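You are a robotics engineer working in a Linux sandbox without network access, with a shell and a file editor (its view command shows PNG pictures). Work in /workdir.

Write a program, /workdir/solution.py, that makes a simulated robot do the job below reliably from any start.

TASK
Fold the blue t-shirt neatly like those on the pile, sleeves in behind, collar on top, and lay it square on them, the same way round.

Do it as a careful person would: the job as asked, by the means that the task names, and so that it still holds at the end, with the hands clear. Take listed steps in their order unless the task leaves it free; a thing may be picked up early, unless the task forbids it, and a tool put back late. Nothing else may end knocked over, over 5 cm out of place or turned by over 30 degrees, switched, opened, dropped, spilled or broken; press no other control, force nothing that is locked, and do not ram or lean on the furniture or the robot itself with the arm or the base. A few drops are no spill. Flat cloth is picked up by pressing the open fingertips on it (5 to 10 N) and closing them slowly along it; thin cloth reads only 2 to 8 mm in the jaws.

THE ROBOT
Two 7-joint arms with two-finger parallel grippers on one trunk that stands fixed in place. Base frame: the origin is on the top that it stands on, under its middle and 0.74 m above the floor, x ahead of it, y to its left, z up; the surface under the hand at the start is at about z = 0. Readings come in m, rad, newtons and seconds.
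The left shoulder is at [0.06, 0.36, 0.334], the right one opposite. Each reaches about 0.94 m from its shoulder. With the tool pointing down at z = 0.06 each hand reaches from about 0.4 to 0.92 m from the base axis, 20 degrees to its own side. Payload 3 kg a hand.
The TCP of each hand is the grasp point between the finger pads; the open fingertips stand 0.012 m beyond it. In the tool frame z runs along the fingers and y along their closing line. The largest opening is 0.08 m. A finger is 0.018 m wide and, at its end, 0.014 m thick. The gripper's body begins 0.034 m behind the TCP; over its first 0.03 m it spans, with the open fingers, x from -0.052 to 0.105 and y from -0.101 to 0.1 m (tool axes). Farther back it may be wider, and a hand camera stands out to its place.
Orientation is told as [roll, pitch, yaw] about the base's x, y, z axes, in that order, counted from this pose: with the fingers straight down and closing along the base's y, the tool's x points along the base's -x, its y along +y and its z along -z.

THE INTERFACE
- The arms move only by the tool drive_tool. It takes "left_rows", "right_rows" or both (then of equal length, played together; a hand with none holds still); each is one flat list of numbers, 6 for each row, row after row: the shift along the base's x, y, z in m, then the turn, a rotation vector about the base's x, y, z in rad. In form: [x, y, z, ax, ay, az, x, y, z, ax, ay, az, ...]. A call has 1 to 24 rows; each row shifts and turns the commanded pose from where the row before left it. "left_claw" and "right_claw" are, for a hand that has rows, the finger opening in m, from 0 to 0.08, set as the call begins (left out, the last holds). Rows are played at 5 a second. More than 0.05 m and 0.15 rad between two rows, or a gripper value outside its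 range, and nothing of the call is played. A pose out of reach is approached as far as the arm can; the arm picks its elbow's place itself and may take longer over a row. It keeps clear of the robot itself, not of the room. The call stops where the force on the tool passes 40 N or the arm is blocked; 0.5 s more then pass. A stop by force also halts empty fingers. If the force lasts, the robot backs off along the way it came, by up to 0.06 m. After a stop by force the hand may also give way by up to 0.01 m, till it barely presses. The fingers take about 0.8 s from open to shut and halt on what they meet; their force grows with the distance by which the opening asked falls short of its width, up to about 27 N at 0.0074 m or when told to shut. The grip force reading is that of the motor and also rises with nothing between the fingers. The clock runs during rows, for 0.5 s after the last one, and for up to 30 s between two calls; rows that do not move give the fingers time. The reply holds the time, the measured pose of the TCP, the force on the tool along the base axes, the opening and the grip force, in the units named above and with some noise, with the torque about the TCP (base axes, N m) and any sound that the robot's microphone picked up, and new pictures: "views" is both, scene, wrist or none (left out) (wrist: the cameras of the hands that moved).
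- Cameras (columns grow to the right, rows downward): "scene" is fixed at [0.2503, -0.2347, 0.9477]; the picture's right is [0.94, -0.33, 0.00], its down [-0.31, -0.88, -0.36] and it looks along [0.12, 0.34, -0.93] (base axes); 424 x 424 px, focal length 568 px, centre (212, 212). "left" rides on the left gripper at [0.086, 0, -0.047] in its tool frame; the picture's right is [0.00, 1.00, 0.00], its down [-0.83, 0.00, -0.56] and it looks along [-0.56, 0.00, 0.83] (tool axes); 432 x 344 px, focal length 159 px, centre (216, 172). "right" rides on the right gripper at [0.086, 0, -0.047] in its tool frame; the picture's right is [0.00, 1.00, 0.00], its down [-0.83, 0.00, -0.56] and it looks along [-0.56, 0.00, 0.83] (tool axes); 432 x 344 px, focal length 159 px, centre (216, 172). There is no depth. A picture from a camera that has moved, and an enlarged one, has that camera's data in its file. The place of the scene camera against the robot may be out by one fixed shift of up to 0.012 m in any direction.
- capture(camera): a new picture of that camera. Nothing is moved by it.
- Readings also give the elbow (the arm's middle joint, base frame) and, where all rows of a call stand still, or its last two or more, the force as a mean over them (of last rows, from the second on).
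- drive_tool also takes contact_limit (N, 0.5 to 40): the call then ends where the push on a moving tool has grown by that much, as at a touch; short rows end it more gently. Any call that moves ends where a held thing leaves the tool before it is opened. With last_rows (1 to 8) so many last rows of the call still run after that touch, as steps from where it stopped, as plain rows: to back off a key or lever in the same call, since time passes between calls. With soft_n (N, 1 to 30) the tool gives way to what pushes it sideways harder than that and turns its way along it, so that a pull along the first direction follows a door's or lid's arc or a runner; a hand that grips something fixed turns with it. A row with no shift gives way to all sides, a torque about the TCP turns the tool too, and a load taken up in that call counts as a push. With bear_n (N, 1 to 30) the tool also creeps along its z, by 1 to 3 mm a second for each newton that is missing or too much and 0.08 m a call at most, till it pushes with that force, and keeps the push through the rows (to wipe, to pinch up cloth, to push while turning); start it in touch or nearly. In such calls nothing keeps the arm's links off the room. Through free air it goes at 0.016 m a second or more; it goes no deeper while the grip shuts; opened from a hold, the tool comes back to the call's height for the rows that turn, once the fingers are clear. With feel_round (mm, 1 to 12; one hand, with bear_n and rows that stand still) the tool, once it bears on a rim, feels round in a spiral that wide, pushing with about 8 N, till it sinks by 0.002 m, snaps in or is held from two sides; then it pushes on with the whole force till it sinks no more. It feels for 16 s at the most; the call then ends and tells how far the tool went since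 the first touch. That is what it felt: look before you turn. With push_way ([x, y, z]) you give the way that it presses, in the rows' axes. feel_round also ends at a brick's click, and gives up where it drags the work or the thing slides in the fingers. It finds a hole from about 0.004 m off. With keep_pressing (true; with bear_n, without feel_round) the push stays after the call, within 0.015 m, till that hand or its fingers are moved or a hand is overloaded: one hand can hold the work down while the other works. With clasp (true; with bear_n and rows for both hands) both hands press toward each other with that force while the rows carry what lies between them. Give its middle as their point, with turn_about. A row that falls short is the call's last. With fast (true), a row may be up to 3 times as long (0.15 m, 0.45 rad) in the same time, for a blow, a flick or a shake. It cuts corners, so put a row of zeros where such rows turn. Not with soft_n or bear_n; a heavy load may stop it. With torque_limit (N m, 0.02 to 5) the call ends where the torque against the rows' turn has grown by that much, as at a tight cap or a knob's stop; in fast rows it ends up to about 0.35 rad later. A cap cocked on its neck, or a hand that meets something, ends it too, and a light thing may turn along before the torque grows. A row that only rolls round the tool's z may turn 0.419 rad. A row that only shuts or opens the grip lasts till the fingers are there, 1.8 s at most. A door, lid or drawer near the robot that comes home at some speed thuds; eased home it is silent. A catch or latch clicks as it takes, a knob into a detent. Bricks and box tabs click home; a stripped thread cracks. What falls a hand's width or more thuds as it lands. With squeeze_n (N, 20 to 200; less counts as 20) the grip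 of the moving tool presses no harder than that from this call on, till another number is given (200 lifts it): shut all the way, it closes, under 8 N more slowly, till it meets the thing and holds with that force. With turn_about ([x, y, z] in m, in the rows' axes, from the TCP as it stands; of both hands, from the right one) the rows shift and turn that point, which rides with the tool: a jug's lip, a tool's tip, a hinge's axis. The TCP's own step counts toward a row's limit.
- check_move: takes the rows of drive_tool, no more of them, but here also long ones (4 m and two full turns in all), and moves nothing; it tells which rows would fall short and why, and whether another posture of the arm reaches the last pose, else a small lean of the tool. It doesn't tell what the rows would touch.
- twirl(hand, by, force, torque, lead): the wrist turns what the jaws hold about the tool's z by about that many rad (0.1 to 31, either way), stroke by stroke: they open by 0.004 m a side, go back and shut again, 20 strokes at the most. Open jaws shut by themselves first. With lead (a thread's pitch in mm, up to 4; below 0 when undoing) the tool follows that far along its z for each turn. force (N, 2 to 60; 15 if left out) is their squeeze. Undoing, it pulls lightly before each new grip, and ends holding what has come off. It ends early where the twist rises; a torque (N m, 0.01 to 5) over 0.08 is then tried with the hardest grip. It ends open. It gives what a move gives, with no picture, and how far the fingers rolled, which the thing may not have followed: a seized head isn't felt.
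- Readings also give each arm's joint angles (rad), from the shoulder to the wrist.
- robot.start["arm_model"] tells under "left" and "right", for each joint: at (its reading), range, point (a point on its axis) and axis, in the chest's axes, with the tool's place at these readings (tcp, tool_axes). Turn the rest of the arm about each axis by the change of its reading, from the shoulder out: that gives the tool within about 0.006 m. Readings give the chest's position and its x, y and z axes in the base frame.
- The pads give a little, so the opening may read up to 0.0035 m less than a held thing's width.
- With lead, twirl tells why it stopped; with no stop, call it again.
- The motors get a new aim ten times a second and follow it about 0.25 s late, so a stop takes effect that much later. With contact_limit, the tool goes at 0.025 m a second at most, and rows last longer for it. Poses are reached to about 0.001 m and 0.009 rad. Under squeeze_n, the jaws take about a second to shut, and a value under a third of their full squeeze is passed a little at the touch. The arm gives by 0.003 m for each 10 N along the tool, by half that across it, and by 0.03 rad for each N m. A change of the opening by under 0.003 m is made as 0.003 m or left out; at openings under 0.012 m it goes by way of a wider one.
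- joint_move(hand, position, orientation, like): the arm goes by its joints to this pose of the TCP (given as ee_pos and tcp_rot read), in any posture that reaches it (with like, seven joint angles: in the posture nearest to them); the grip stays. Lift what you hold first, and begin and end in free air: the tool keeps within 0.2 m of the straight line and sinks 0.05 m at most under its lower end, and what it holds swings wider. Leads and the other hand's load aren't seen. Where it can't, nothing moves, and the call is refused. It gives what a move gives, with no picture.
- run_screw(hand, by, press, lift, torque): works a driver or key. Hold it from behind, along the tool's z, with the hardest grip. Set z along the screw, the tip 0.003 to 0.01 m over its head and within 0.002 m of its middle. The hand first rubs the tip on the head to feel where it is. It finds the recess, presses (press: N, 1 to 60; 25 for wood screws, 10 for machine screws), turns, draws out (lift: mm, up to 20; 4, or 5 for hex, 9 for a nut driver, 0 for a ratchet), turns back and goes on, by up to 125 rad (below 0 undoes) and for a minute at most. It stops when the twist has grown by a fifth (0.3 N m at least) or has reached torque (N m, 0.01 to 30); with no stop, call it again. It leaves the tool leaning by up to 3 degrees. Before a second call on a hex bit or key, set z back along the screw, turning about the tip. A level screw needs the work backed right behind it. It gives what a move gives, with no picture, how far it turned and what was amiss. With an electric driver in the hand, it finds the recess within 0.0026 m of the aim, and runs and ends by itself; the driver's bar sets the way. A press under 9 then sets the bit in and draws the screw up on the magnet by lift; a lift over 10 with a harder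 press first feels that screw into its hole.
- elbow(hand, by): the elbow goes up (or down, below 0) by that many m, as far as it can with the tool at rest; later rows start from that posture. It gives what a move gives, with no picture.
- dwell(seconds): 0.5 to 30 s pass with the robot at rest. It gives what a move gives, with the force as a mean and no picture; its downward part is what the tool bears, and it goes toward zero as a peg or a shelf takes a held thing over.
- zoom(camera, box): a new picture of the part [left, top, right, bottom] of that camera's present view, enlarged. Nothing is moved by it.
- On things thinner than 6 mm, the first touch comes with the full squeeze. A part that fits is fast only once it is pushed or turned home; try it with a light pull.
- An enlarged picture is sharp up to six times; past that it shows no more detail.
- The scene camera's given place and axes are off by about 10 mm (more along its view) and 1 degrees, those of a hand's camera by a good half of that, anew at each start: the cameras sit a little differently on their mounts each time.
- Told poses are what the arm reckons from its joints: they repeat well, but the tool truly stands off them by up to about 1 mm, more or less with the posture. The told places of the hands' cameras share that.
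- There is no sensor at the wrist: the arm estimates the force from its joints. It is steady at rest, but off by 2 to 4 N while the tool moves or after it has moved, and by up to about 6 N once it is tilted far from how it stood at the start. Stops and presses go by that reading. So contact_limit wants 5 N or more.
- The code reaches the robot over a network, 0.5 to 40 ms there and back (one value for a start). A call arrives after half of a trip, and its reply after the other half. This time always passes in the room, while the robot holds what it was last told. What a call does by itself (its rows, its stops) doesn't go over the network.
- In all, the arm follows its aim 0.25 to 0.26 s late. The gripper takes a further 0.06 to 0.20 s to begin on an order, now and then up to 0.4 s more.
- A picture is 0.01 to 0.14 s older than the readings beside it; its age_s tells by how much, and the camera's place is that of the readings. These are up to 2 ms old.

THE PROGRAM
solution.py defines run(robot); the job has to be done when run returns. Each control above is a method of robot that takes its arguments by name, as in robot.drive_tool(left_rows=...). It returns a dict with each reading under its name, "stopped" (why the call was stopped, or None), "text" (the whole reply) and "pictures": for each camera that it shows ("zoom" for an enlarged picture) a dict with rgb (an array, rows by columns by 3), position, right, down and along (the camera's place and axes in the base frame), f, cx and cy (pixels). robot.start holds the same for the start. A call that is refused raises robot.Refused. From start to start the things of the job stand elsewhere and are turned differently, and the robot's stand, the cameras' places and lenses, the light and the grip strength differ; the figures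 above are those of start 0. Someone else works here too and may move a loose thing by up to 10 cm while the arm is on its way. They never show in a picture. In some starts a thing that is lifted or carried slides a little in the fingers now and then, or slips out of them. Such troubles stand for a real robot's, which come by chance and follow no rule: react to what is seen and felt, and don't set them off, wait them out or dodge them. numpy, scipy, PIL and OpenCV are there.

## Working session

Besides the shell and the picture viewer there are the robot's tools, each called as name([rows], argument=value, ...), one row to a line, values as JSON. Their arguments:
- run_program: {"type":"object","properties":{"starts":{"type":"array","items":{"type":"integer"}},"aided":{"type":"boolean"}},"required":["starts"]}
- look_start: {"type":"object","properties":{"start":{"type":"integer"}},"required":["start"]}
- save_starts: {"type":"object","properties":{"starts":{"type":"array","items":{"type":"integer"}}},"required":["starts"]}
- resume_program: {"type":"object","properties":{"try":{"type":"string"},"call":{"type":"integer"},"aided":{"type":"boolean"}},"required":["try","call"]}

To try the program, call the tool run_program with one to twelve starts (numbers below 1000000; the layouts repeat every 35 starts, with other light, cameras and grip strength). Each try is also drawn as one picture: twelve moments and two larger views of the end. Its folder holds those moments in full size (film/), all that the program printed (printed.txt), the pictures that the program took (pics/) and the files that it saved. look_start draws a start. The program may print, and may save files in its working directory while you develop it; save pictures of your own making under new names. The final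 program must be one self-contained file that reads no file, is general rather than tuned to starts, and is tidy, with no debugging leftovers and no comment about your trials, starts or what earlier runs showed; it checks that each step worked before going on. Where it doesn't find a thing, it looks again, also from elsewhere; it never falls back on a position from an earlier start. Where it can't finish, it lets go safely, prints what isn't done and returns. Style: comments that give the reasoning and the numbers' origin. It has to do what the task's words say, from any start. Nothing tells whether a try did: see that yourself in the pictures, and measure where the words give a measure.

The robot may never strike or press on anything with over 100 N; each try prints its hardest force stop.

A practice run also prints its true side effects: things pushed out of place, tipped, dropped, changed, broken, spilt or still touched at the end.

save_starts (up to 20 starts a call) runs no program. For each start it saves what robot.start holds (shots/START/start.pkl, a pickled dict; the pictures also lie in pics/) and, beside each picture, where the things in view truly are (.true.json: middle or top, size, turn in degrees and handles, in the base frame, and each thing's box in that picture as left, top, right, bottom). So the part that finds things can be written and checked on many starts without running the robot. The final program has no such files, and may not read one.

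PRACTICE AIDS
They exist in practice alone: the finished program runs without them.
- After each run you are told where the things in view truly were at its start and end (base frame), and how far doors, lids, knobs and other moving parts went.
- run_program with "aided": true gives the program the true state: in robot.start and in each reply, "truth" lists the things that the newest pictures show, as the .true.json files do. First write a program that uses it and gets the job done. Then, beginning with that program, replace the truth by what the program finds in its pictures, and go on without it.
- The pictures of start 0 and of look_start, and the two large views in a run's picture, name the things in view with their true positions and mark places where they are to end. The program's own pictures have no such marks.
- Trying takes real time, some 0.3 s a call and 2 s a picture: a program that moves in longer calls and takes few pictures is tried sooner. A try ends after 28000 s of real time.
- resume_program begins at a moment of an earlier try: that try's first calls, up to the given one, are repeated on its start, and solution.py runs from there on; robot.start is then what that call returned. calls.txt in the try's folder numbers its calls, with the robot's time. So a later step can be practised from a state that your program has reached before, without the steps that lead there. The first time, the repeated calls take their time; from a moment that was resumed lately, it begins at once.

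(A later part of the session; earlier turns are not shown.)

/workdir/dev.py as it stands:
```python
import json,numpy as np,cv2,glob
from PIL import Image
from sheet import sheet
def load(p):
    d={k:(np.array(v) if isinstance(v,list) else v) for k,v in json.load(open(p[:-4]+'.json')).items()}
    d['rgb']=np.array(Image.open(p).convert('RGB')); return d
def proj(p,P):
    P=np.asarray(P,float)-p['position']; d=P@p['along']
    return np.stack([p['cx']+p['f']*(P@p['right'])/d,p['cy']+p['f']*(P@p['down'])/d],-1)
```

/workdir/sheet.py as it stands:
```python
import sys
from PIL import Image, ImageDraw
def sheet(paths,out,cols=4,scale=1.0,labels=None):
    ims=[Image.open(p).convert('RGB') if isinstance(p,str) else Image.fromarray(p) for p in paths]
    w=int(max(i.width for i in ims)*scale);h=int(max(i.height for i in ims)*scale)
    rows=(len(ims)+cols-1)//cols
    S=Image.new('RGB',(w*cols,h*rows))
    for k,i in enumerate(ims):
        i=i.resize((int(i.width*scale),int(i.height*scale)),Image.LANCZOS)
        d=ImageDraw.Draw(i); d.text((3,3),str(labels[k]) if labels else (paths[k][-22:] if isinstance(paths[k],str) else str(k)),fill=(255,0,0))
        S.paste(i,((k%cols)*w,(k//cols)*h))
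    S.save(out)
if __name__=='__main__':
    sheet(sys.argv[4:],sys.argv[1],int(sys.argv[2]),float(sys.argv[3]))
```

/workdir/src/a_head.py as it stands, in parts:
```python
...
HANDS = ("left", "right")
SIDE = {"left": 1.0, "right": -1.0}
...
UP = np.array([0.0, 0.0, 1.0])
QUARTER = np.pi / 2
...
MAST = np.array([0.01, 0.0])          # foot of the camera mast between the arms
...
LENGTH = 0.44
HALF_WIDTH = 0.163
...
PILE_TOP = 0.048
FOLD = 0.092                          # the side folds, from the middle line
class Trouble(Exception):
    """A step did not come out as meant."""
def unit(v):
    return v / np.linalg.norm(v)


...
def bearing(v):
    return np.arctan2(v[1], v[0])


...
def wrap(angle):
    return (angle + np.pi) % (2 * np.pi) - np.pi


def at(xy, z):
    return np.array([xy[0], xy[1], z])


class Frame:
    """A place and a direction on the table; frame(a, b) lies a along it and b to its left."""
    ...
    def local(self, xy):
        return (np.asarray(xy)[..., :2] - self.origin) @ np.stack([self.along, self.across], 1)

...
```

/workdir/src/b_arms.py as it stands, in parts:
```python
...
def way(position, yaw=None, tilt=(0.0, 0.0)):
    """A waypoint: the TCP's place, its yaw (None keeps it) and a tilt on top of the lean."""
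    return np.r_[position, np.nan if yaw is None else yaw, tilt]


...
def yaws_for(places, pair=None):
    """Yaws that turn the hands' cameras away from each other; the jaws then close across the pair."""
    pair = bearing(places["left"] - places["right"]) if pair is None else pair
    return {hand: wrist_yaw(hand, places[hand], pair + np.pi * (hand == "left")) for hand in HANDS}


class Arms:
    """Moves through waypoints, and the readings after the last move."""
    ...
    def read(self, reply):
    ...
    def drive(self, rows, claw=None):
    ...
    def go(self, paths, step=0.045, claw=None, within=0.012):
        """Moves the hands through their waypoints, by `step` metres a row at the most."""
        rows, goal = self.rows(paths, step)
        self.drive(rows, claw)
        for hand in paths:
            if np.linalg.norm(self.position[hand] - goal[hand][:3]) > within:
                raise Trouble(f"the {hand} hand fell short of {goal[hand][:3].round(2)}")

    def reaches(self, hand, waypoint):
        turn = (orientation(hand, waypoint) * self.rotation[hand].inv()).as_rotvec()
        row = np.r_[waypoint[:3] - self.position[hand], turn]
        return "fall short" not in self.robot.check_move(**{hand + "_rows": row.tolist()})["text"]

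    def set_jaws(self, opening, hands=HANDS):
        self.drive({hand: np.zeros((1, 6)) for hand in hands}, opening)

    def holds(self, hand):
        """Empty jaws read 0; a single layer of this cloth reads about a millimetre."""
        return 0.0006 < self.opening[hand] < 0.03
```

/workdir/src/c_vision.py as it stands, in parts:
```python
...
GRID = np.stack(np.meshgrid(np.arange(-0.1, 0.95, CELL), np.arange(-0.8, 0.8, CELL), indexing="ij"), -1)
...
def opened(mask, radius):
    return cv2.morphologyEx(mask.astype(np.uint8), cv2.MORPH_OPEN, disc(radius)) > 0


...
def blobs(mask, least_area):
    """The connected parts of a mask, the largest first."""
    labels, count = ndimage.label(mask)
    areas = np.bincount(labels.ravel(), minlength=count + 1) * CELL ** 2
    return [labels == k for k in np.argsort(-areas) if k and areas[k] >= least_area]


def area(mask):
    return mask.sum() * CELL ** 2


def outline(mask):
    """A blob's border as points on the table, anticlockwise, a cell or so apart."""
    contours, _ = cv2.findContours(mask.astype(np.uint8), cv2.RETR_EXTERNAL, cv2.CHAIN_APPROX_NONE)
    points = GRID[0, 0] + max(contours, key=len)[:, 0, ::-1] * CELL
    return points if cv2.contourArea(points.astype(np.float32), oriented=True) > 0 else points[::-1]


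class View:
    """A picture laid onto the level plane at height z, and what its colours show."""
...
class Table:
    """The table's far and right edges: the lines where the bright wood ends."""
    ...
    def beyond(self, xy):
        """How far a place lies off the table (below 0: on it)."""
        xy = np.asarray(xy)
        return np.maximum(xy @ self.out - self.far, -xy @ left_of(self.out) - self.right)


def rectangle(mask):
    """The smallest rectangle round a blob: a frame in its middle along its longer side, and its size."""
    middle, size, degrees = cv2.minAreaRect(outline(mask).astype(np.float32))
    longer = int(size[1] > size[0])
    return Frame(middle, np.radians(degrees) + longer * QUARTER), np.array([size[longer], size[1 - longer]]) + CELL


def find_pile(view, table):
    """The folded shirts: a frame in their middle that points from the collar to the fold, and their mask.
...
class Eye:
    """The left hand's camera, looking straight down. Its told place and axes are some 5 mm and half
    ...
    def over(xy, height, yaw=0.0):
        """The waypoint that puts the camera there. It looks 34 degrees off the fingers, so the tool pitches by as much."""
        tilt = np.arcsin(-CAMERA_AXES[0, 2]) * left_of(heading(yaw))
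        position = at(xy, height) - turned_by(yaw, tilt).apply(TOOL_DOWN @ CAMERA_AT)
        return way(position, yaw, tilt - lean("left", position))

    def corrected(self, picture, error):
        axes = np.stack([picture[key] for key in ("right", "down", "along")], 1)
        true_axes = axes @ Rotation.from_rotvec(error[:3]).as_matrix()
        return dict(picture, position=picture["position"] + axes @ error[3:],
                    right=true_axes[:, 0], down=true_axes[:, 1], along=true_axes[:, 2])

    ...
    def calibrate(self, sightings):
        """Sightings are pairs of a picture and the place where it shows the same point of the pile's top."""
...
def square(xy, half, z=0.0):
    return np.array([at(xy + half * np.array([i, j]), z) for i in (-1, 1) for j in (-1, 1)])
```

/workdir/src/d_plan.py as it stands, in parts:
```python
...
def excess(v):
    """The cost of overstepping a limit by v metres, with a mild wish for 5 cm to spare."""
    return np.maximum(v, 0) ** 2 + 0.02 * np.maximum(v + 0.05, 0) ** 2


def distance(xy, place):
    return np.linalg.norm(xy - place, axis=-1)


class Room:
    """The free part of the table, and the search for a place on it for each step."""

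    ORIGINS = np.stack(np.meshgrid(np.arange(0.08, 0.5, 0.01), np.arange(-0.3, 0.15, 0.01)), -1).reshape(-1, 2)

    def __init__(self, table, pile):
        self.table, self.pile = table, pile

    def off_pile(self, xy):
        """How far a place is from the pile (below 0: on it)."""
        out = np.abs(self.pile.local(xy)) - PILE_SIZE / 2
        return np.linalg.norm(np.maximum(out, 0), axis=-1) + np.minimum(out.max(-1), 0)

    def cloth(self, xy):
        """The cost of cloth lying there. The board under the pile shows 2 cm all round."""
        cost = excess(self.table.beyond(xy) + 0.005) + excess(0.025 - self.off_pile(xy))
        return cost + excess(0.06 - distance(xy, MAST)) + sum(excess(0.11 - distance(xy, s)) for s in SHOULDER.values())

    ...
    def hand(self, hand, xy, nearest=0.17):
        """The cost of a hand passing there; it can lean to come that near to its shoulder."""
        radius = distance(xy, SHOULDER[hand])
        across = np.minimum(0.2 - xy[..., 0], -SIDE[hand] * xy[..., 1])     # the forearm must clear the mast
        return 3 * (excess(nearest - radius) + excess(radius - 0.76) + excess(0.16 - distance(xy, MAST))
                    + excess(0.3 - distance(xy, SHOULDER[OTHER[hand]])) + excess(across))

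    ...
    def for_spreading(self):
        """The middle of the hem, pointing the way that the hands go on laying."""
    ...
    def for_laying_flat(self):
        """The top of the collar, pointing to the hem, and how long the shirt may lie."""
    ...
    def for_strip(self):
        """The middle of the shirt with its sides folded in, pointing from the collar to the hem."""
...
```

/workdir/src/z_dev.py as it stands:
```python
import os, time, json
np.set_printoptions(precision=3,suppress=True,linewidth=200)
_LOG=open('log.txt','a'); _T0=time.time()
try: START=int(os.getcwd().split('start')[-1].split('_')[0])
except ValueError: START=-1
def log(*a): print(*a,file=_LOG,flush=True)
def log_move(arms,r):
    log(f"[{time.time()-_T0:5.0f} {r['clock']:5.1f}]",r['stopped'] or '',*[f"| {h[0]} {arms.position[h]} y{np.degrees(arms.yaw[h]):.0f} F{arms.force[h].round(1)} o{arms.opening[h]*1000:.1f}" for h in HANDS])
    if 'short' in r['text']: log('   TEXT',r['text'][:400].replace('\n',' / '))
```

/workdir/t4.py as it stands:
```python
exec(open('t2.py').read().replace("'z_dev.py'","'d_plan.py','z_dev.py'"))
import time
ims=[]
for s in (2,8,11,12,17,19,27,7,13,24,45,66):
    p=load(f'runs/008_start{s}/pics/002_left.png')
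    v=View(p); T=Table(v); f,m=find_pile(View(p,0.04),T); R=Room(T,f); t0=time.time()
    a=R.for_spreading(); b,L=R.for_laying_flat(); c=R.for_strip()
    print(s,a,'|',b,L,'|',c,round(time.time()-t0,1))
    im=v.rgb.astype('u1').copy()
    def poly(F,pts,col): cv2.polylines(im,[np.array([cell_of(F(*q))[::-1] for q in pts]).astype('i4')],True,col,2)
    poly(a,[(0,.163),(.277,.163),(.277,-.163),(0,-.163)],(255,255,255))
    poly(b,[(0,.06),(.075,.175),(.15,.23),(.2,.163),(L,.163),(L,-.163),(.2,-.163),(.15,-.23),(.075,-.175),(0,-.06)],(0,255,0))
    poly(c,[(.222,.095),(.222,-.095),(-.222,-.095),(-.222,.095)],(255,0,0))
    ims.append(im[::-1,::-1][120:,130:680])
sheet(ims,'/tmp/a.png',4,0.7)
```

View /tmp/a.png

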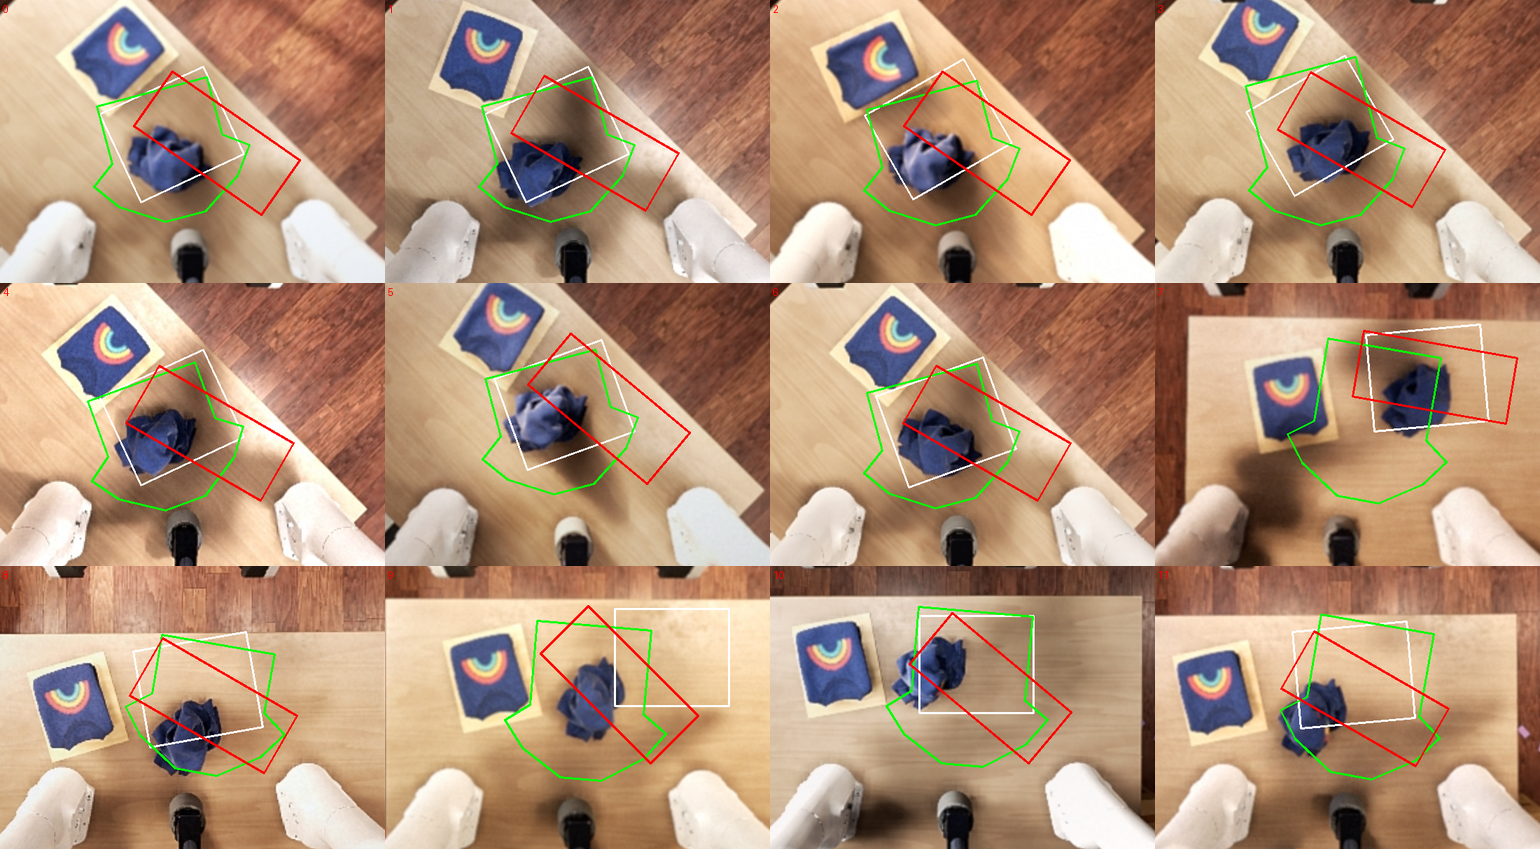

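```bash
cd /workdir; python3 - <<'E'
s=open('src/d_plan.py').read()
s=s.replace("excess(0.06 - distance(xy, MAST))","excess(0.11 - distance(xy, MAST))").replace("excess(0.16 - distance(xy, MAST))","excess(0.18 - distance(xy, MAST))").replace("np.arange(0.08, 0.5, 0.01)","np.arange(0.13, 0.5, 0.01)")
open('src/d_plan.py','w').write(s)
E
cat > src/e_job.py <<'E'
# ---------------------------------------------------------------- the job

PARK = way([0.42, -0.45, 0.38], 0.5)      # the right hand, out of the left camera's view


def corner(points, frame, end, side):
    """The corner of an outline at one end (+1, -1) of a frame and on one side of it."""
    a, b = (frame.local(points) * [end, side]).T
    return points[np.argmax(np.where(a > a.max() - 0.09, a + b, -np.inf))]


class Job:
    def __init__(self, robot):
        self.arms = Arms(robot)
        self.eye = Eye(self.arms)

    # ------------------------------------------------------------ looking

    def look_from(self, xy, height, yaw=0.0, region=None):
        pose = self.eye.over(xy, height, yaw)
        paths = {"left": [pose, pose]}
        if np.linalg.norm(self.arms.position["right"] - PARK[:3]) > 0.02:
            paths["right"] = [PARK]
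        self.arms.go(paths, step=0.1, claw=0.08)
        return self.eye.picture(region=region)

    def survey(self):
        overview = self.look_from((0.5, 0.05), 0.6)
        table = Table(View(overview))
        pile, _ = find_pile(View(overview, PILE_TOP), table)
        sightings = []
        for xy, height, yaw in (((0.5, 0.05), 0.6, 0.0), ((0.38, 0.2), 0.5, -2.8), ((0.45, 0.3), 0.5, -1.4),
                                ((0.55, 0.3), 0.32, 0.0), ((0.55, 0.4), 0.52, 0.0)):
            picture = self.look_from(xy, height, yaw, square(pile.origin, 0.17, PILE_TOP))
            view = View(picture, PILE_TOP)
            arcs = view.arcs & (np.abs(pile.local(GRID)) < 0.09).all(-1)
            if area(arcs) > 0.001:
                sightings.append((picture, GRID[arcs].mean(0)))
        self.eye.calibrate(sightings)
        table = Table(View(self.eye.corrected(overview, self.eye.error)))
        found, mask = find_pile(View(self.eye.corrected(picture, self.eye.error), PILE_TOP), table)
        log("pile", pile, found, found and rectangle(mask)[1], "table", table.far, np.degrees(bearing(table.out)))
        self.room = Room(table, found or pile)

    def see_shirt(self, xy, half=0.3):
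        """Looks down on a place; the view and the shirt's mask."""
        eye = np.array([max(xy[0] + half - 0.16, 0.42), xy[1]])
        self.view = view = View(self.look_from(eye, 0.52, region=square(xy, half)))
        # The pile's top hides the table behind it as well.
        camera = view.picture["position"]
        above = camera[:2] + (GRID - camera[:2]) * (1 - PILE_TOP / camera[2])
        free = (np.minimum(self.room.off_pile(GRID), self.room.off_pile(above)) > 0.012) & (self.room.table.beyond(GRID) < 0.04)
        found = blobs(opened(view.cloth & free, 0.005), 0.015)
        if not found:
            raise Trouble("the shirt is not in view")
        return found[0]

    # ------------------------------------------------------------ handling

    def pinch(self, places, yaws, opening, thick=0.004, over=0.16):
        arms = self.arms
        arms.go({h: [way(at(places[h], 0.3), yaws[h]), way(at(places[h], over)), way(at(places[h], 0.07))] for h in places},
                step=0.09, claw=opening)
        for h in places:
            self.eye.picture(h)
        free = {h: arms.force[h][2] for h in places}
        arms.go({h: [way(at(places[h], 0.03)), way(at(places[h], 0.0098 + thick))] for h in places})
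        for _ in range(4):
            light = [h for h in places if arms.force[h][2] - free[h] < 3.5 and arms.position[h][2] > 0.0125]
            if not light:
                break
            arms.drive({h: np.array([[0, 0, -0.002, 0, 0, 0]]) for h in light})
        arms.set_jaws(0.0, places)
        if not all(arms.holds(h) for h in places):
            raise Trouble("a pinch caught no cloth")

    def let_go(self, hands=HANDS, opening=0.035):
        arms = self.arms
        arms.set_jaws(opening, hands)
        arms.go({h: [way(arms.position[h] + 0.06 * UP), way(at(arms.position[h], 0.22))] for h in hands}, step=0.07)

    def abreast(self, frame, half, profile, yaw=None, tilts=None):
        """Paths for hands that go side by side through the (along, height) points of a profile."""
        paths = {}
        for hand, s in SIDE.items():
            turn = yaws_for({h: frame(profile[0][0], SIDE[h] * half) for h in HANDS})[hand]
            paths[hand] = [way(at(frame(a, s * half), z), turn, (tilts[k] if tilts else 0.0) * frame.across)
                           for k, (a, z) in enumerate(profile)]
        return paths

    def raised(self, height, spread=0.0, shift=0.0):
        held = self.arms.position
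        apart = unit((held["left"] - held["right"])[:2])
        return {h: [way(at(held[h][:2] + SIDE[h] * spread * apart + shift, height))] for h in HANDS}

    # ------------------------------------------------------------ the steps

    def spread(self, tips, yaws):
        arms = self.arms
        frame = self.room.for_spreading()
        log("spread", frame)
        self.pinch(tips, yaws, 0.045, over=0.2)
        middle = (tips["left"] + tips["right"]) / 2
        arms.go(joined(self.raised(0.22, 0.012, 0.3 * (frame(0.05) - middle)),
                       self.abreast(frame, 0.217, [(0.0, 0.40), (-0.03, 0.33), (-0.03, 0.27), (0.2, 0.075)])), step=0.055)
        if min(self.room.off_pile(frame(0.25, 0.217)), self.room.off_pile(frame(0.2, 0.217))) > 0.08:
            arms.go(self.abreast(frame, 0.217, [(0.245, 0.035)]))
        self.let_go()
        return frame

    def lay_flat(self, mask, lying):
        arms = self.arms
        points = outline(mask)
        corners = {h: corner(points, lying, -1, SIDE[h]) for h in HANDS}
        hem = Frame((corners["left"] + corners["right"]) / 2, bearing(corners["left"] - corners["right"]) - QUARTER)
        places = {h: corners[h] + 0.015 * (hem.along - SIDE[h] * hem.across) for h in HANDS}
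        yaws = {h: yaw + SIDE[h] * np.pi / 4 for h, yaw in yaws_for(places).items()}
        frame, length = self.room.for_laying_flat()
        log("hem", hem, np.linalg.norm(corners["left"] - corners["right"]), "flat", frame, length)
        self.pinch(places, yaws, 0.04)
        pleat = (LENGTH - length) / 2
        profile = [(0.06, 0.5), (-0.01, 0.47), (-0.01, 0.43)]
        if pleat > 0.01:
            profile += [(0.26, 0.17), (0.24 - pleat, 0.16 - pleat)]
        end = 0.075 if self.room.off_pile(frame(length, 0.152)) < 0.06 else 0.035
        profile += [(length - 0.09, 0.1), (length + 0.025 - end, end)]
        arms.go(joined(self.raised(0.2, 0.0, 0.08 * hem.along), self.abreast(frame, 0.152, profile[:2])), step=0.06)
        snap(self)
        arms.go(self.abreast(frame, 0.152, profile[2:]))
        self.let_go()
        return frame

    def fold_sides(self, mask, lying):
        arms = self.arms
        points = outline(mask)
        right = corner(points, lying, 1, -1)
        edge = points[(distance(points, right) < 0.16) & (np.abs(lying.local(points)[:, 0] - lying.local(right)[0]) < 0.04)
                      & (lying.local(points)[:, 1] > lying.local(right)[1] + 0.03)]
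        across = unit(edge[np.argsort(distance(edge, right))[-15:]].mean(0) - right)
        hem = Frame(right + (HALF_WIDTH - 0.002) * across, bearing(across) - QUARTER)
        printed = GRID[mask & self.view.arcs].mean(0)
        chest = Frame(printed, bearing(hem.origin - printed))
        a, b = chest.local(points).T
        shoulder = a[np.abs(b + FOLD) < 0.012]
        top = np.median(shoulder[shoulder < 0])
        inset = hem.local(edge[np.argmin(np.abs(hem.local(edge)[:, 1] + FOLD))])[0]
        places = {"right": chest(top + V["inset"], -FOLD), "left": hem(inset - 0.018, -FOLD)}
        frame = self.room.for_strip()
        span = np.linalg.norm(places["left"] - places["right"])
        log("hem", hem, "chest", chest, "top", top, a.min(), "span", span, "strip", frame)
        self.pinch(places, yaws_for(places), V["op2"])
        snap(self)
        span = span + 0.008 if span > 0.345 else 0.395 - V["inset"]
        # The hands go side by side across the strip: toward its left edge, then back to the right one.
        sweep = Frame(frame(0.2 - span / 2), frame.angle - QUARTER)
        turn = FOLD - V["back"]
        arms.go(joined(self.raised(0.15, 0.003, 0.06 * chest.across), self.abreast(sweep, span / 2, [(turn + 0.2, 0.38)])), step=0.055)
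        snap(self)
        arms.go(self.abreast(sweep, span / 2, [(turn + 0.19, 0.33), (turn, V["zr"])]), step=0.035)
        snap(self)
        arms.go(self.abreast(sweep, span / 2, [(turn + 0.08, V["zr"] - 0.025), (FOLD - 0.05, 0.075), (FOLD, V["z2"])],
                             tilts=[0.0, V["tilt2"] / 2, V["tilt2"]]), step=0.03)
        snap(self)
        self.let_go(opening=0.025)
        return frame

    def fold_and_stack(self, mask, lying):
        arms, pile = self.arms, self.room.pile
        strip, size = rectangle(mask)
        strip = Frame(strip.origin, lying.angle + wrap(2 * (strip.angle - lying.angle)) / 2)
        a, b = strip.local(GRID[mask]).T
        log("strip", strip, size, "edges", *[np.array([b[abs(a - k) < 0.01].min(), b[abs(a - k) < 0.01].max()])
                                             for k in (-0.15, -0.08, 0, 0.08, 0.15) if (abs(a - k) < 0.01).any()])
        fold = a.min() + 0.228
        edges = b[np.abs(a - fold) < 0.015]
        half = (edges.max() - edges.min()) / 2 - V["inD"]
        middle = Frame(strip(fold, (edges.max() + edges.min()) / 2), strip.angle)
        places = {h: middle(0.0, s * half) for h, s in SIDE.items()}
        self.pinch(places, yaws_for(places), V["opD"], thick=0.008)
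        snap(self)
        half += 0.002
        top = PILE_TOP
        arms.go(self.raised(top + 0.28, 0.002), step=0.04)
        snap(self)
        arms.go(self.abreast(pile, half, [(-0.135, top + 0.27)]), step=0.04)
        arms.go(self.abreast(pile, half, [(-0.135, top + 0.225), (-0.04, top + 0.165), (0.065, top + 0.07), (0.112, top + V["zD"])],
                             tilts=[0.0, 0.0, V["tiltD"] / 2, V["tiltD"]]), step=0.03)
        snap(self)
        self.let_go(opening=0.03)


def joined(*parts):
    return {hand: sum((part[hand] for part in parts), []) for hand in parts[0]}


E
cat > src/x5.py <<'E'
V=dict(inset=0.02,op2=0.04,back=0.225,zr=0.185,z2=0.035,tilt2=0.0,inD=0.022,opD=0.045,zD=0.03,tiltD=0.0)
V.update({5:{},30:dict(tilt2=0.45,tiltD=0.4),10:dict(op2=0.028,opD=0.06),15:dict(back=0.205,tilt2=0.45,z2=0.04),
 33:dict(op2=0.055,tiltD=0.4,opD=0.06),20:dict(back=0.205,zr=0.17,opD=0.03),24:dict(tilt2=0.3,inset=0.03,inD=0.03),19:dict(tilt2=0.45,tiltD=0.4),
 12:dict(op2=0.03,back=0.21),2:dict(tilt2=0.45,back=0.21,tiltD=0.3),16:dict(z2=0.025,zD=0.022),26:dict(back=0.24,tilt2=0.45,z2=0.05,tiltD=0.4,zD=0.04)}.get(START,{}))
def snap(j):
    for c in('left','right'): j.arms.robot.capture(camera=c)
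def reachmap(j):
    for z in(0.47,0.25,0.03):
        log('z',z)
        for y in(0.42,0.3,0.22,0.16,0.1,0.05,0,-0.08,-0.16):
            log(' y',y,''.join('#' if j.arms.reaches('left',way([x,y,z],-1.3)) else '.' for x in(0.06,0.1,0.14,0.18,0.22,0.26)))
def run(robot):
    j=Job(robot)
    try:
        j.survey()
        t=[t for t in robot.capture(camera='scene')['truth']+robot.start['truth'] if t['name']=='blue t-shirt'][0]
        c=np.array(t['centre'][:2]); H=Frame(c,bearing(np.array(t['neck'][:2])-c)); log('heap',H,t)
        j.see_shirt(c,0.19)
        if START==16: reachmap(j)
        tips={'left':H(0.078,-0.079),'right':H(-0.107,0.053)}
        f=j.spread(tips,yaws_for(tips,H.angle-0.6))
        m=j.see_shirt(f(0.14),0.29); f=j.lay_flat(m,f)
        m=j.see_shirt(f(0.22),0.3); f=j.fold_sides(m,f)
        m=j.see_shirt(f(0.0),0.27); j.fold_and_stack(m,f)
        p=j.room.pile.origin
        j.look_from(p+[0.06,0],0.52,0,square(p,0.2,0.05))
        j.look_from(p+[0.12,-0.25],0.25,0,square(p,0.16,0.05))
    except Trouble as e:
        log('TROUBLE',e); print('TROUBLE',e); snap(j)
E
cat > build.sh <<'E'
#!/bin/bash
# usage: build.sh dev-tail.py
cd /workdir/src; cat a_head.py b_arms.py c_vision.py d_plan.py e_job.py z_dev.py $1 > ../solution.py; cd /tmp; python3 -c "exec(open('/workdir/solution.py').read())"
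E
chmod +x build.sh; ./build.sh x5.py; python3 t4.py; grep -n "pair" src/b_arms.py
```

```text
2 (0.200, 0.000) at 20 deg | (0.140, 0.010) at 15 deg 0.33 | (0.300, -0.080) at 55 deg 0.8
8 (0.220, 0.000) at 25 deg | (0.130, 0.020) at 15 deg 0.33 | (0.300, -0.060) at 60 deg 0.8
11 (0.210, 0.000) at 25 deg | (0.130, 0.010) at 15 deg 0.33 | (0.300, -0.080) at 55 deg 0.8
12 (0.250, 0.010) at 30 deg | (0.140, 0.030) at 15 deg 0.37 | (0.320, -0.050) at 60 deg 0.8
17 (0.200, 0.000) at 25 deg | (0.130, 0.020) at 20 deg 0.33 | (0.280, -0.070) at 60 deg 0.8
19 (0.220, -0.020) at 15 deg | (0.130, 0.020) at 10 deg 0.37 | (0.350, -0.100) at 50 deg 0.8
27 (0.180, -0.010) at 20 deg | (0.130, 0.010) at 15 deg 0.33 | (0.280, -0.080) at 60 deg 0.8
7 (0.300, -0.250) at 5 deg | (0.240, -0.210) at 15 deg 0.33 | (0.440, -0.260) at 80 deg 0.8
13 (0.230, -0.050) at 10 deg | (0.130, -0.020) at -10 deg 0.37 | (0.310, -0.070) at 60 deg 0.7
24 (0.310, -0.280) at 0 deg | (0.210, -0.080) at -10 deg 0.37 | (0.380, -0.130) at 45 deg 0.8
45 (0.290, -0.050) at 0 deg | (0.150, -0.020) at -5 deg 0.44 | (0.370, -0.080) at 55 deg 0.7
66 (0.260, -0.040) at 5 deg | (0.170, -0.020) at -10 deg 0.37 | (0.340, -0.070) at 60 deg 0.8
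35:def yaws_for(places, pair=None):
36:    """Yaws that turn the hands' cameras away from each other; the jaws then close across the pair."""
37:    pair = bearing(places["left"] - places["right"]) if pair is None else pair
38:    return {hand: wrist_yaw(hand, places[hand], pair + np.pi * (hand == "left")) for hand in HANDS}
```

```bash
cd /workdir; python3 - <<'E'
s=open('src/e_job.py').read()
a=s.index('    def abreast('); b=s.index('    # ------------------------------------------------------------ the steps')
s=s[:a]+'''    def lift(self, height, spread=0.0, shift=0.0):
        held = self.arms.position
        apart = unit((held["left"] - held["right"])[:2])
        self.arms.go({h: [way(at(held[h][:2] + SIDE[h] * spread * apart + shift, height))] for h in HANDS})

    def abreast(self, frame, half, profile, step=0.045):
        """The hands go side by side, `half` off the frame's line, through a profile of (along, height[, tilt]).

        On the way to its first point they circle their common middle, so that they keep their distance."""
        arms = self.arms
        ends = {h: frame(profile[0][0], s * half) for h, s in SIDE.items()}
        yaws = yaws_for(ends)
        left, right = arms.position["left"], arms.position["right"]
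        angle = frame.angle + wrap(bearing(left - right) - QUARTER - frame.angle)
        begin = np.r_[(left + right) / 2, angle, np.linalg.norm(left - right) / 2, arms.yaw["left"], arms.yaw["right"]]
        end = np.r_[frame(profile[0][0]), profile[0][1], frame.angle, half, yaws["left"], yaws["right"]]
        between = np.linspace(begin, end, 2 + int(abs(frame.angle - angle) / 0.35))[1:-1]
        paths = {}
        for k, (h, s) in enumerate(SIDE.items()):
            paths[h] = [way(at(Frame(p[:2], p[3])(0.0, s * p[4]), p[2]), p[5 + k]) for p in between]
            paths[h] += [way(at(frame(p[0], s * half), p[1]), yaws[h], sum(p[2:]) * frame.across) for p in profile]
        arms.go(paths, step)

'''+s[b:]
s=s.replace('''        arms.go(joined(self.raised(0.22, 0.012, 0.3 * (frame(0.05) - middle)),
                       self.abreast(frame, 0.217, [(0.0, 0.40), (-0.03, 0.33), (-0.03, 0.27), (0.2, 0.075)])), step=0.055)
        if min(self.room.off_pile(frame(0.25, 0.217)), self.room.off_pile(frame(0.2, 0.217))) > 0.08:
            arms.go(self.abreast(frame, 0.217, [(0.245, 0.035)]))
''','''        self.lift(0.22, 0.012, 0.3 * (frame(0.05) - middle))
        end = 0.085 if self.room.off_pile(frame(0.23, 0.217)) < 0.08 else 0.035
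        self.abreast(frame, 0.217, [(0.0, 0.40), (-0.03, 0.33), (-0.03, 0.27), (0.28 - end, end)], step=0.055)
''')
s=s.replace('''        arms.go(joined(self.raised(0.2, 0.0, 0.08 * hem.along), self.abreast(frame, 0.152, profile[:2])), step=0.06)
        snap(self)
        arms.go(self.abreast(frame, 0.152, profile[2:]))
''','''        self.lift(0.2, 0.0, 0.08 * hem.along)
        self.abreast(frame, 0.152, profile[:2], step=0.055)
        snap(self)
        self.abreast(frame, 0.152, profile[2:])
''')
a=s.index("        arms.go(joined(self.raised(0.15"); b=s.index("        self.let_go(opening=0.025)")
s=s[:a]+'''        self.lift(0.15, 0.003, 0.06 * chest.across)
        self.abreast(sweep, span / 2, [(turn + 0.2, 0.38)])
        snap(self)
        self.abreast(sweep, span / 2, [(turn + 0.19, 0.33), (turn, V["zr"])], step=0.035)
        snap(self)
        self.abreast(sweep, span / 2, [(turn + 0.08, V["zr"] - 0.025), (FOLD - 0.05, 0.075, V["tilt2"] / 2),
                                       (FOLD, V["z2"], V["tilt2"])], step=0.03)
        snap(self)
'''+s[b:]
a=s.index("        arms.go(self.raised(top + 0.28"); b=s.index("        self.let_go(opening=0.03)")
s=s[:a]+'''        self.lift(top + 0.28, 0.002)
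        snap(self)
        self.abreast(pile, half, [(-0.135, top + 0.27)], step=0.04)
        self.abreast(pile, half, [(-0.135, top + 0.225), (-0.04, top + 0.165), (0.065, top + 0.07, V["tiltD"] / 2),
                                  (0.112, top + V["zD"], V["tiltD"])], step=0.03)
        snap(self)
'''+s[b:]
s=s[:s.index("def joined")]
open('src/e_job.py','w').write(s)
s=open('src/x5.py').read()
s=s.replace("H.angle-0.6)","H.angle-(0.6 if START in(5,10,33,24,12,26) else 0))")
open('src/x5.py','w').write(s)
E
./build.sh x5.py
cat > mock.py <<'E'
"""dry run of the motion code: kinematic robot that replays pictures"""
import sys,os,numpy as np,pickle
os.chdir('/tmp'); exec(open('/workdir/solution.py').read()); os.chdir('/workdir')
from dev import load
class Mock:
    class Refused(Exception): pass
    def __init__(s,n):
        s.start=pickle.load(open(f'shots/{n}/start.pkl','rb')); s.r=dict(s.start); s.t=0
    def drive_tool(s,fast=False,**k):
        for h in HANDS:
            if h+'_rows' in k:
                R=Rotation.from_euler('xyz',s.r[h+'_tcp_rot']); p=np.array(s.r[h+'_ee_pos']); rows=np.reshape(k[h+'_rows'],(-1,6)); assert len(rows)<=24
                for r in rows:
                    assert np.linalg.norm(r[:3])<=0.05*(3 if fast else 1) and np.linalg.norm(r[3:])<=0.15*(3 if fast else 1),r
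                    p=p+r[:3]; R=Rotation.from_rotvec(r[3:])*R
                s.r[h+'_ee_pos']=p; s.r[h+'_tcp_rot']=R.as_euler('xyz'); s.r[h+'_ft_force']=[0,0,6*(p[2]<0.02)]
                if h+'_claw' in k: s.r[h+'_opening']=max(k[h+'_claw'],0.003)
        s.t+=len(rows)*.2+.5; s.r['clock']=s.t; return dict(s.r)
    def capture(s,camera): return {'pictures':{camera:s.start['pictures'][camera]}}
    def zoom(s,camera,box): print(box); return {'pictures':{'zoom':s.start['pictures'][camera]}}
if __name__=='__main__':
    open('/tmp/log.txt','w'); m=Mock(30); j=Job(m)
    T=Table(View(load('runs/008_start45/pics/002_left.png'))); j.room=Room(T,Frame((0.443,0.275),-0.05))
    j.look_from((0.5,0.05),0.6,0,square(np.array([.44,.27]),.17,.048)); j.look_from((0.38,0.2),0.5,-2.8,square(np.array([.44,.27]),.17,.048))
    tips={'left':np.array([.349,.07]),'right':np.array([.517,-.083])}
    f=j.spread(tips,yaws_for(tips))
    j.look_from=lambda *a,**k:load('runs/007_start30/pics/008_zoom.png')
    mask=j.see_shirt(f(.14)); f=j.lay_flat(mask,f)
    mask=(abs(f.local(GRID)-[.22,0])<[.22,.161]).all(-1); j.view.arcs=distance(GRID,f(.13))<.03
    f=j.fold_sides(mask,f); mask=(abs(f.local(GRID))<[.22,.095]).all(-1); j.fold_and_stack(mask,f)
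E
python3 mock.py; cut -c1-190 /tmp/log.txt | tr -d '\0' | sed 's/F\[[^]]*\]//g'
```

```text
[229, 105, 327, 203]
[123, 67, 275, 219]
[    0   1.3]  | l [0.545 0.05  0.513] y0  o80.0 | r [ 0.42 -0.45  0.38] y29  o80.0
[    0   4.0]  | l [0.338 0.185 0.413] y-160  o80.0 | r [ 0.42 -0.45  0.38] y29  o80.0
spread (0.310, -0.110) at 0 deg
[    1   6.7]  | l [0.349 0.07  0.07 ] y-42  o45.0 | r [ 0.517 -0.083  0.07 ] y138  o45.0
[    1   7.6]  | l [0.349 0.07  0.014] y-42  o45.0 | r [ 0.517 -0.083  0.014] y138  o45.0
[    1   8.3]  | l [0.349 0.07  0.014] y-42  o3.0 | r [ 0.517 -0.083  0.014] y138  o3.0
[    1   9.8]  | l [0.318 0.047 0.22 ] y-42  o3.0 | r [ 0.504 -0.122  0.22 ] y138  o3.0
[    1  13.9]  | l [0.505 0.107 0.085] y-90  o3.0 | r [ 0.505 -0.327  0.085] y90  o3.0
[    1  14.6]  | l [0.505 0.107 0.085] y-90  o35.0 | r [ 0.505 -0.327  0.085] y90  o35.0
[    1  15.7]  | l [0.505 0.107 0.22 ] y-90  o35.0 | r [ 0.505 -0.327  0.22 ] y90  o35.0
hem (0.316, -0.061) at -2 deg 0.30210594168271504 flat (0.150, -0.030) at -10 deg 0.44
[    1  17.4]  | l [0.335 0.075 0.07 ] y-47  o40.0 | r [ 0.327 -0.197  0.07 ] y43  o40.0
[    1  18.3]  | l [0.335 0.075 0.014] y-47  o40.0 | r [ 0.327 -0.197  0.014] y43  o40.0
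[    1  19.0]  | l [0.335 0.075 0.014] y-47  o3.0 | r [ 0.327 -0.197  0.014] y43  o3.0
[    1  20.5]  | l [0.415 0.072 0.2  ] y-47  o3.0 | r [ 0.407 -0.2    0.2  ] y43  o3.0
[    1  22.8]  | l [0.167 0.121 0.47 ] y-100  o3.0 | r [ 0.114 -0.178  0.47 ] y80  o3.0
[    1  26.3]  | l [0.6   0.045 0.035] y-100  o3.0 | r [ 0.547 -0.254  0.035] y80  o3.0
[    1  27.0]  | l [0.6   0.045 0.035] y-100  o35.0 | r [ 0.547 -0.254  0.035] y80  o35.0
[    1  28.1]  | l [0.6   0.045 0.22 ] y-100  o35.0 | r [ 0.547 -0.254  0.22 ] y80  o35.0
hem (0.583, -0.106) at -10 deg chest (0.278, -0.053) at -10 deg top -0.12925012460701032 -0.13033833829545566 span 0.39947689215841947 strip (0.370, -0.110) at 50 deg
[    1  30.2]  | l [ 0.548 -0.193  0.07 ] y-190  o40.0 | r [ 0.155 -0.125  0.07 ] y-10  o40.0
[    1  31.1]  | l [ 0.548 -0.193  0.014] y-190  o40.0 | r [ 0.155 -0.125  0.014] y-10  o40.0
[    1  31.8]  | l [ 0.548 -0.193  0.014] y-190  o3.0 | r [ 0.155 -0.125  0.014] y-10  o3.0
[    1  33.1]  | l [ 0.561 -0.134  0.15 ] y-190  o3.0 | r [ 0.162 -0.065  0.15 ] y-10  o3.0
[    1  35.4]  | l [0.55 0.   0.38] y-130  o3.0 | r [ 0.288 -0.312  0.38 ] y50  o3.0
[    1  37.7]  | l [0.397 0.129 0.185] y-130  o3.0 | r [ 0.135 -0.183  0.185] y50  o3.0
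[    1  40.4]  | l [ 0.569 -0.016  0.035] y-130  o3.0 | r [ 0.307 -0.328  0.035] y50  o3.0
[    1  41.1]  | l [ 0.569 -0.016  0.035] y-130  o25.0 | r [ 0.307 -0.328  0.035] y50  o25.0
[    1  42.2]  | l [ 0.569 -0.016  0.22 ] y-130  o25.0 | r [ 0.307 -0.328  0.22 ] y50  o25.0
strip (0.370, -0.110) at 50 deg [0.442 0.192] edges [-0.095  0.095] [-0.095  0.095] [-0.095  0.095] [-0.095  0.095] [-0.095  0.095]
[    1  44.3]  | l [ 0.319 -0.057  0.07 ] y-40  o45.0 | r [ 0.431 -0.151  0.07 ] y140  o45.0
[    1  45.2]  | l [ 0.319 -0.057  0.018] y-40  o45.0 | r [ 0.431 -0.151  0.018] y140  o45.0
[    1  45.9]  | l [ 0.319 -0.057  0.018] y-40  o3.0 | r [ 0.431 -0.151  0.018] y140  o3.0
[    1  47.8]  | l [ 0.318 -0.056  0.328] y-40  o3.0 | r [ 0.433 -0.152  0.328] y140  o3.0
[    1  50.7]  | l [0.312 0.357 0.318] y-93  o3.0 | r [0.304 0.207 0.318] y87  o3.0
[    1  54.0]  | l [0.559 0.344 0.078] y-93  o3.0 | r [0.551 0.195 0.078] y87  o3.0
[    1  54.7]  | l [0.559 0.344 0.078] y-93  o30.0 | r [0.551 0.195 0.078] y87  o30.0
[    1  55.8]  | l [0.559 0.344 0.22 ] y-93  o30.0 | r [0.551 0.195 0.22 ] y87  o30.0
```

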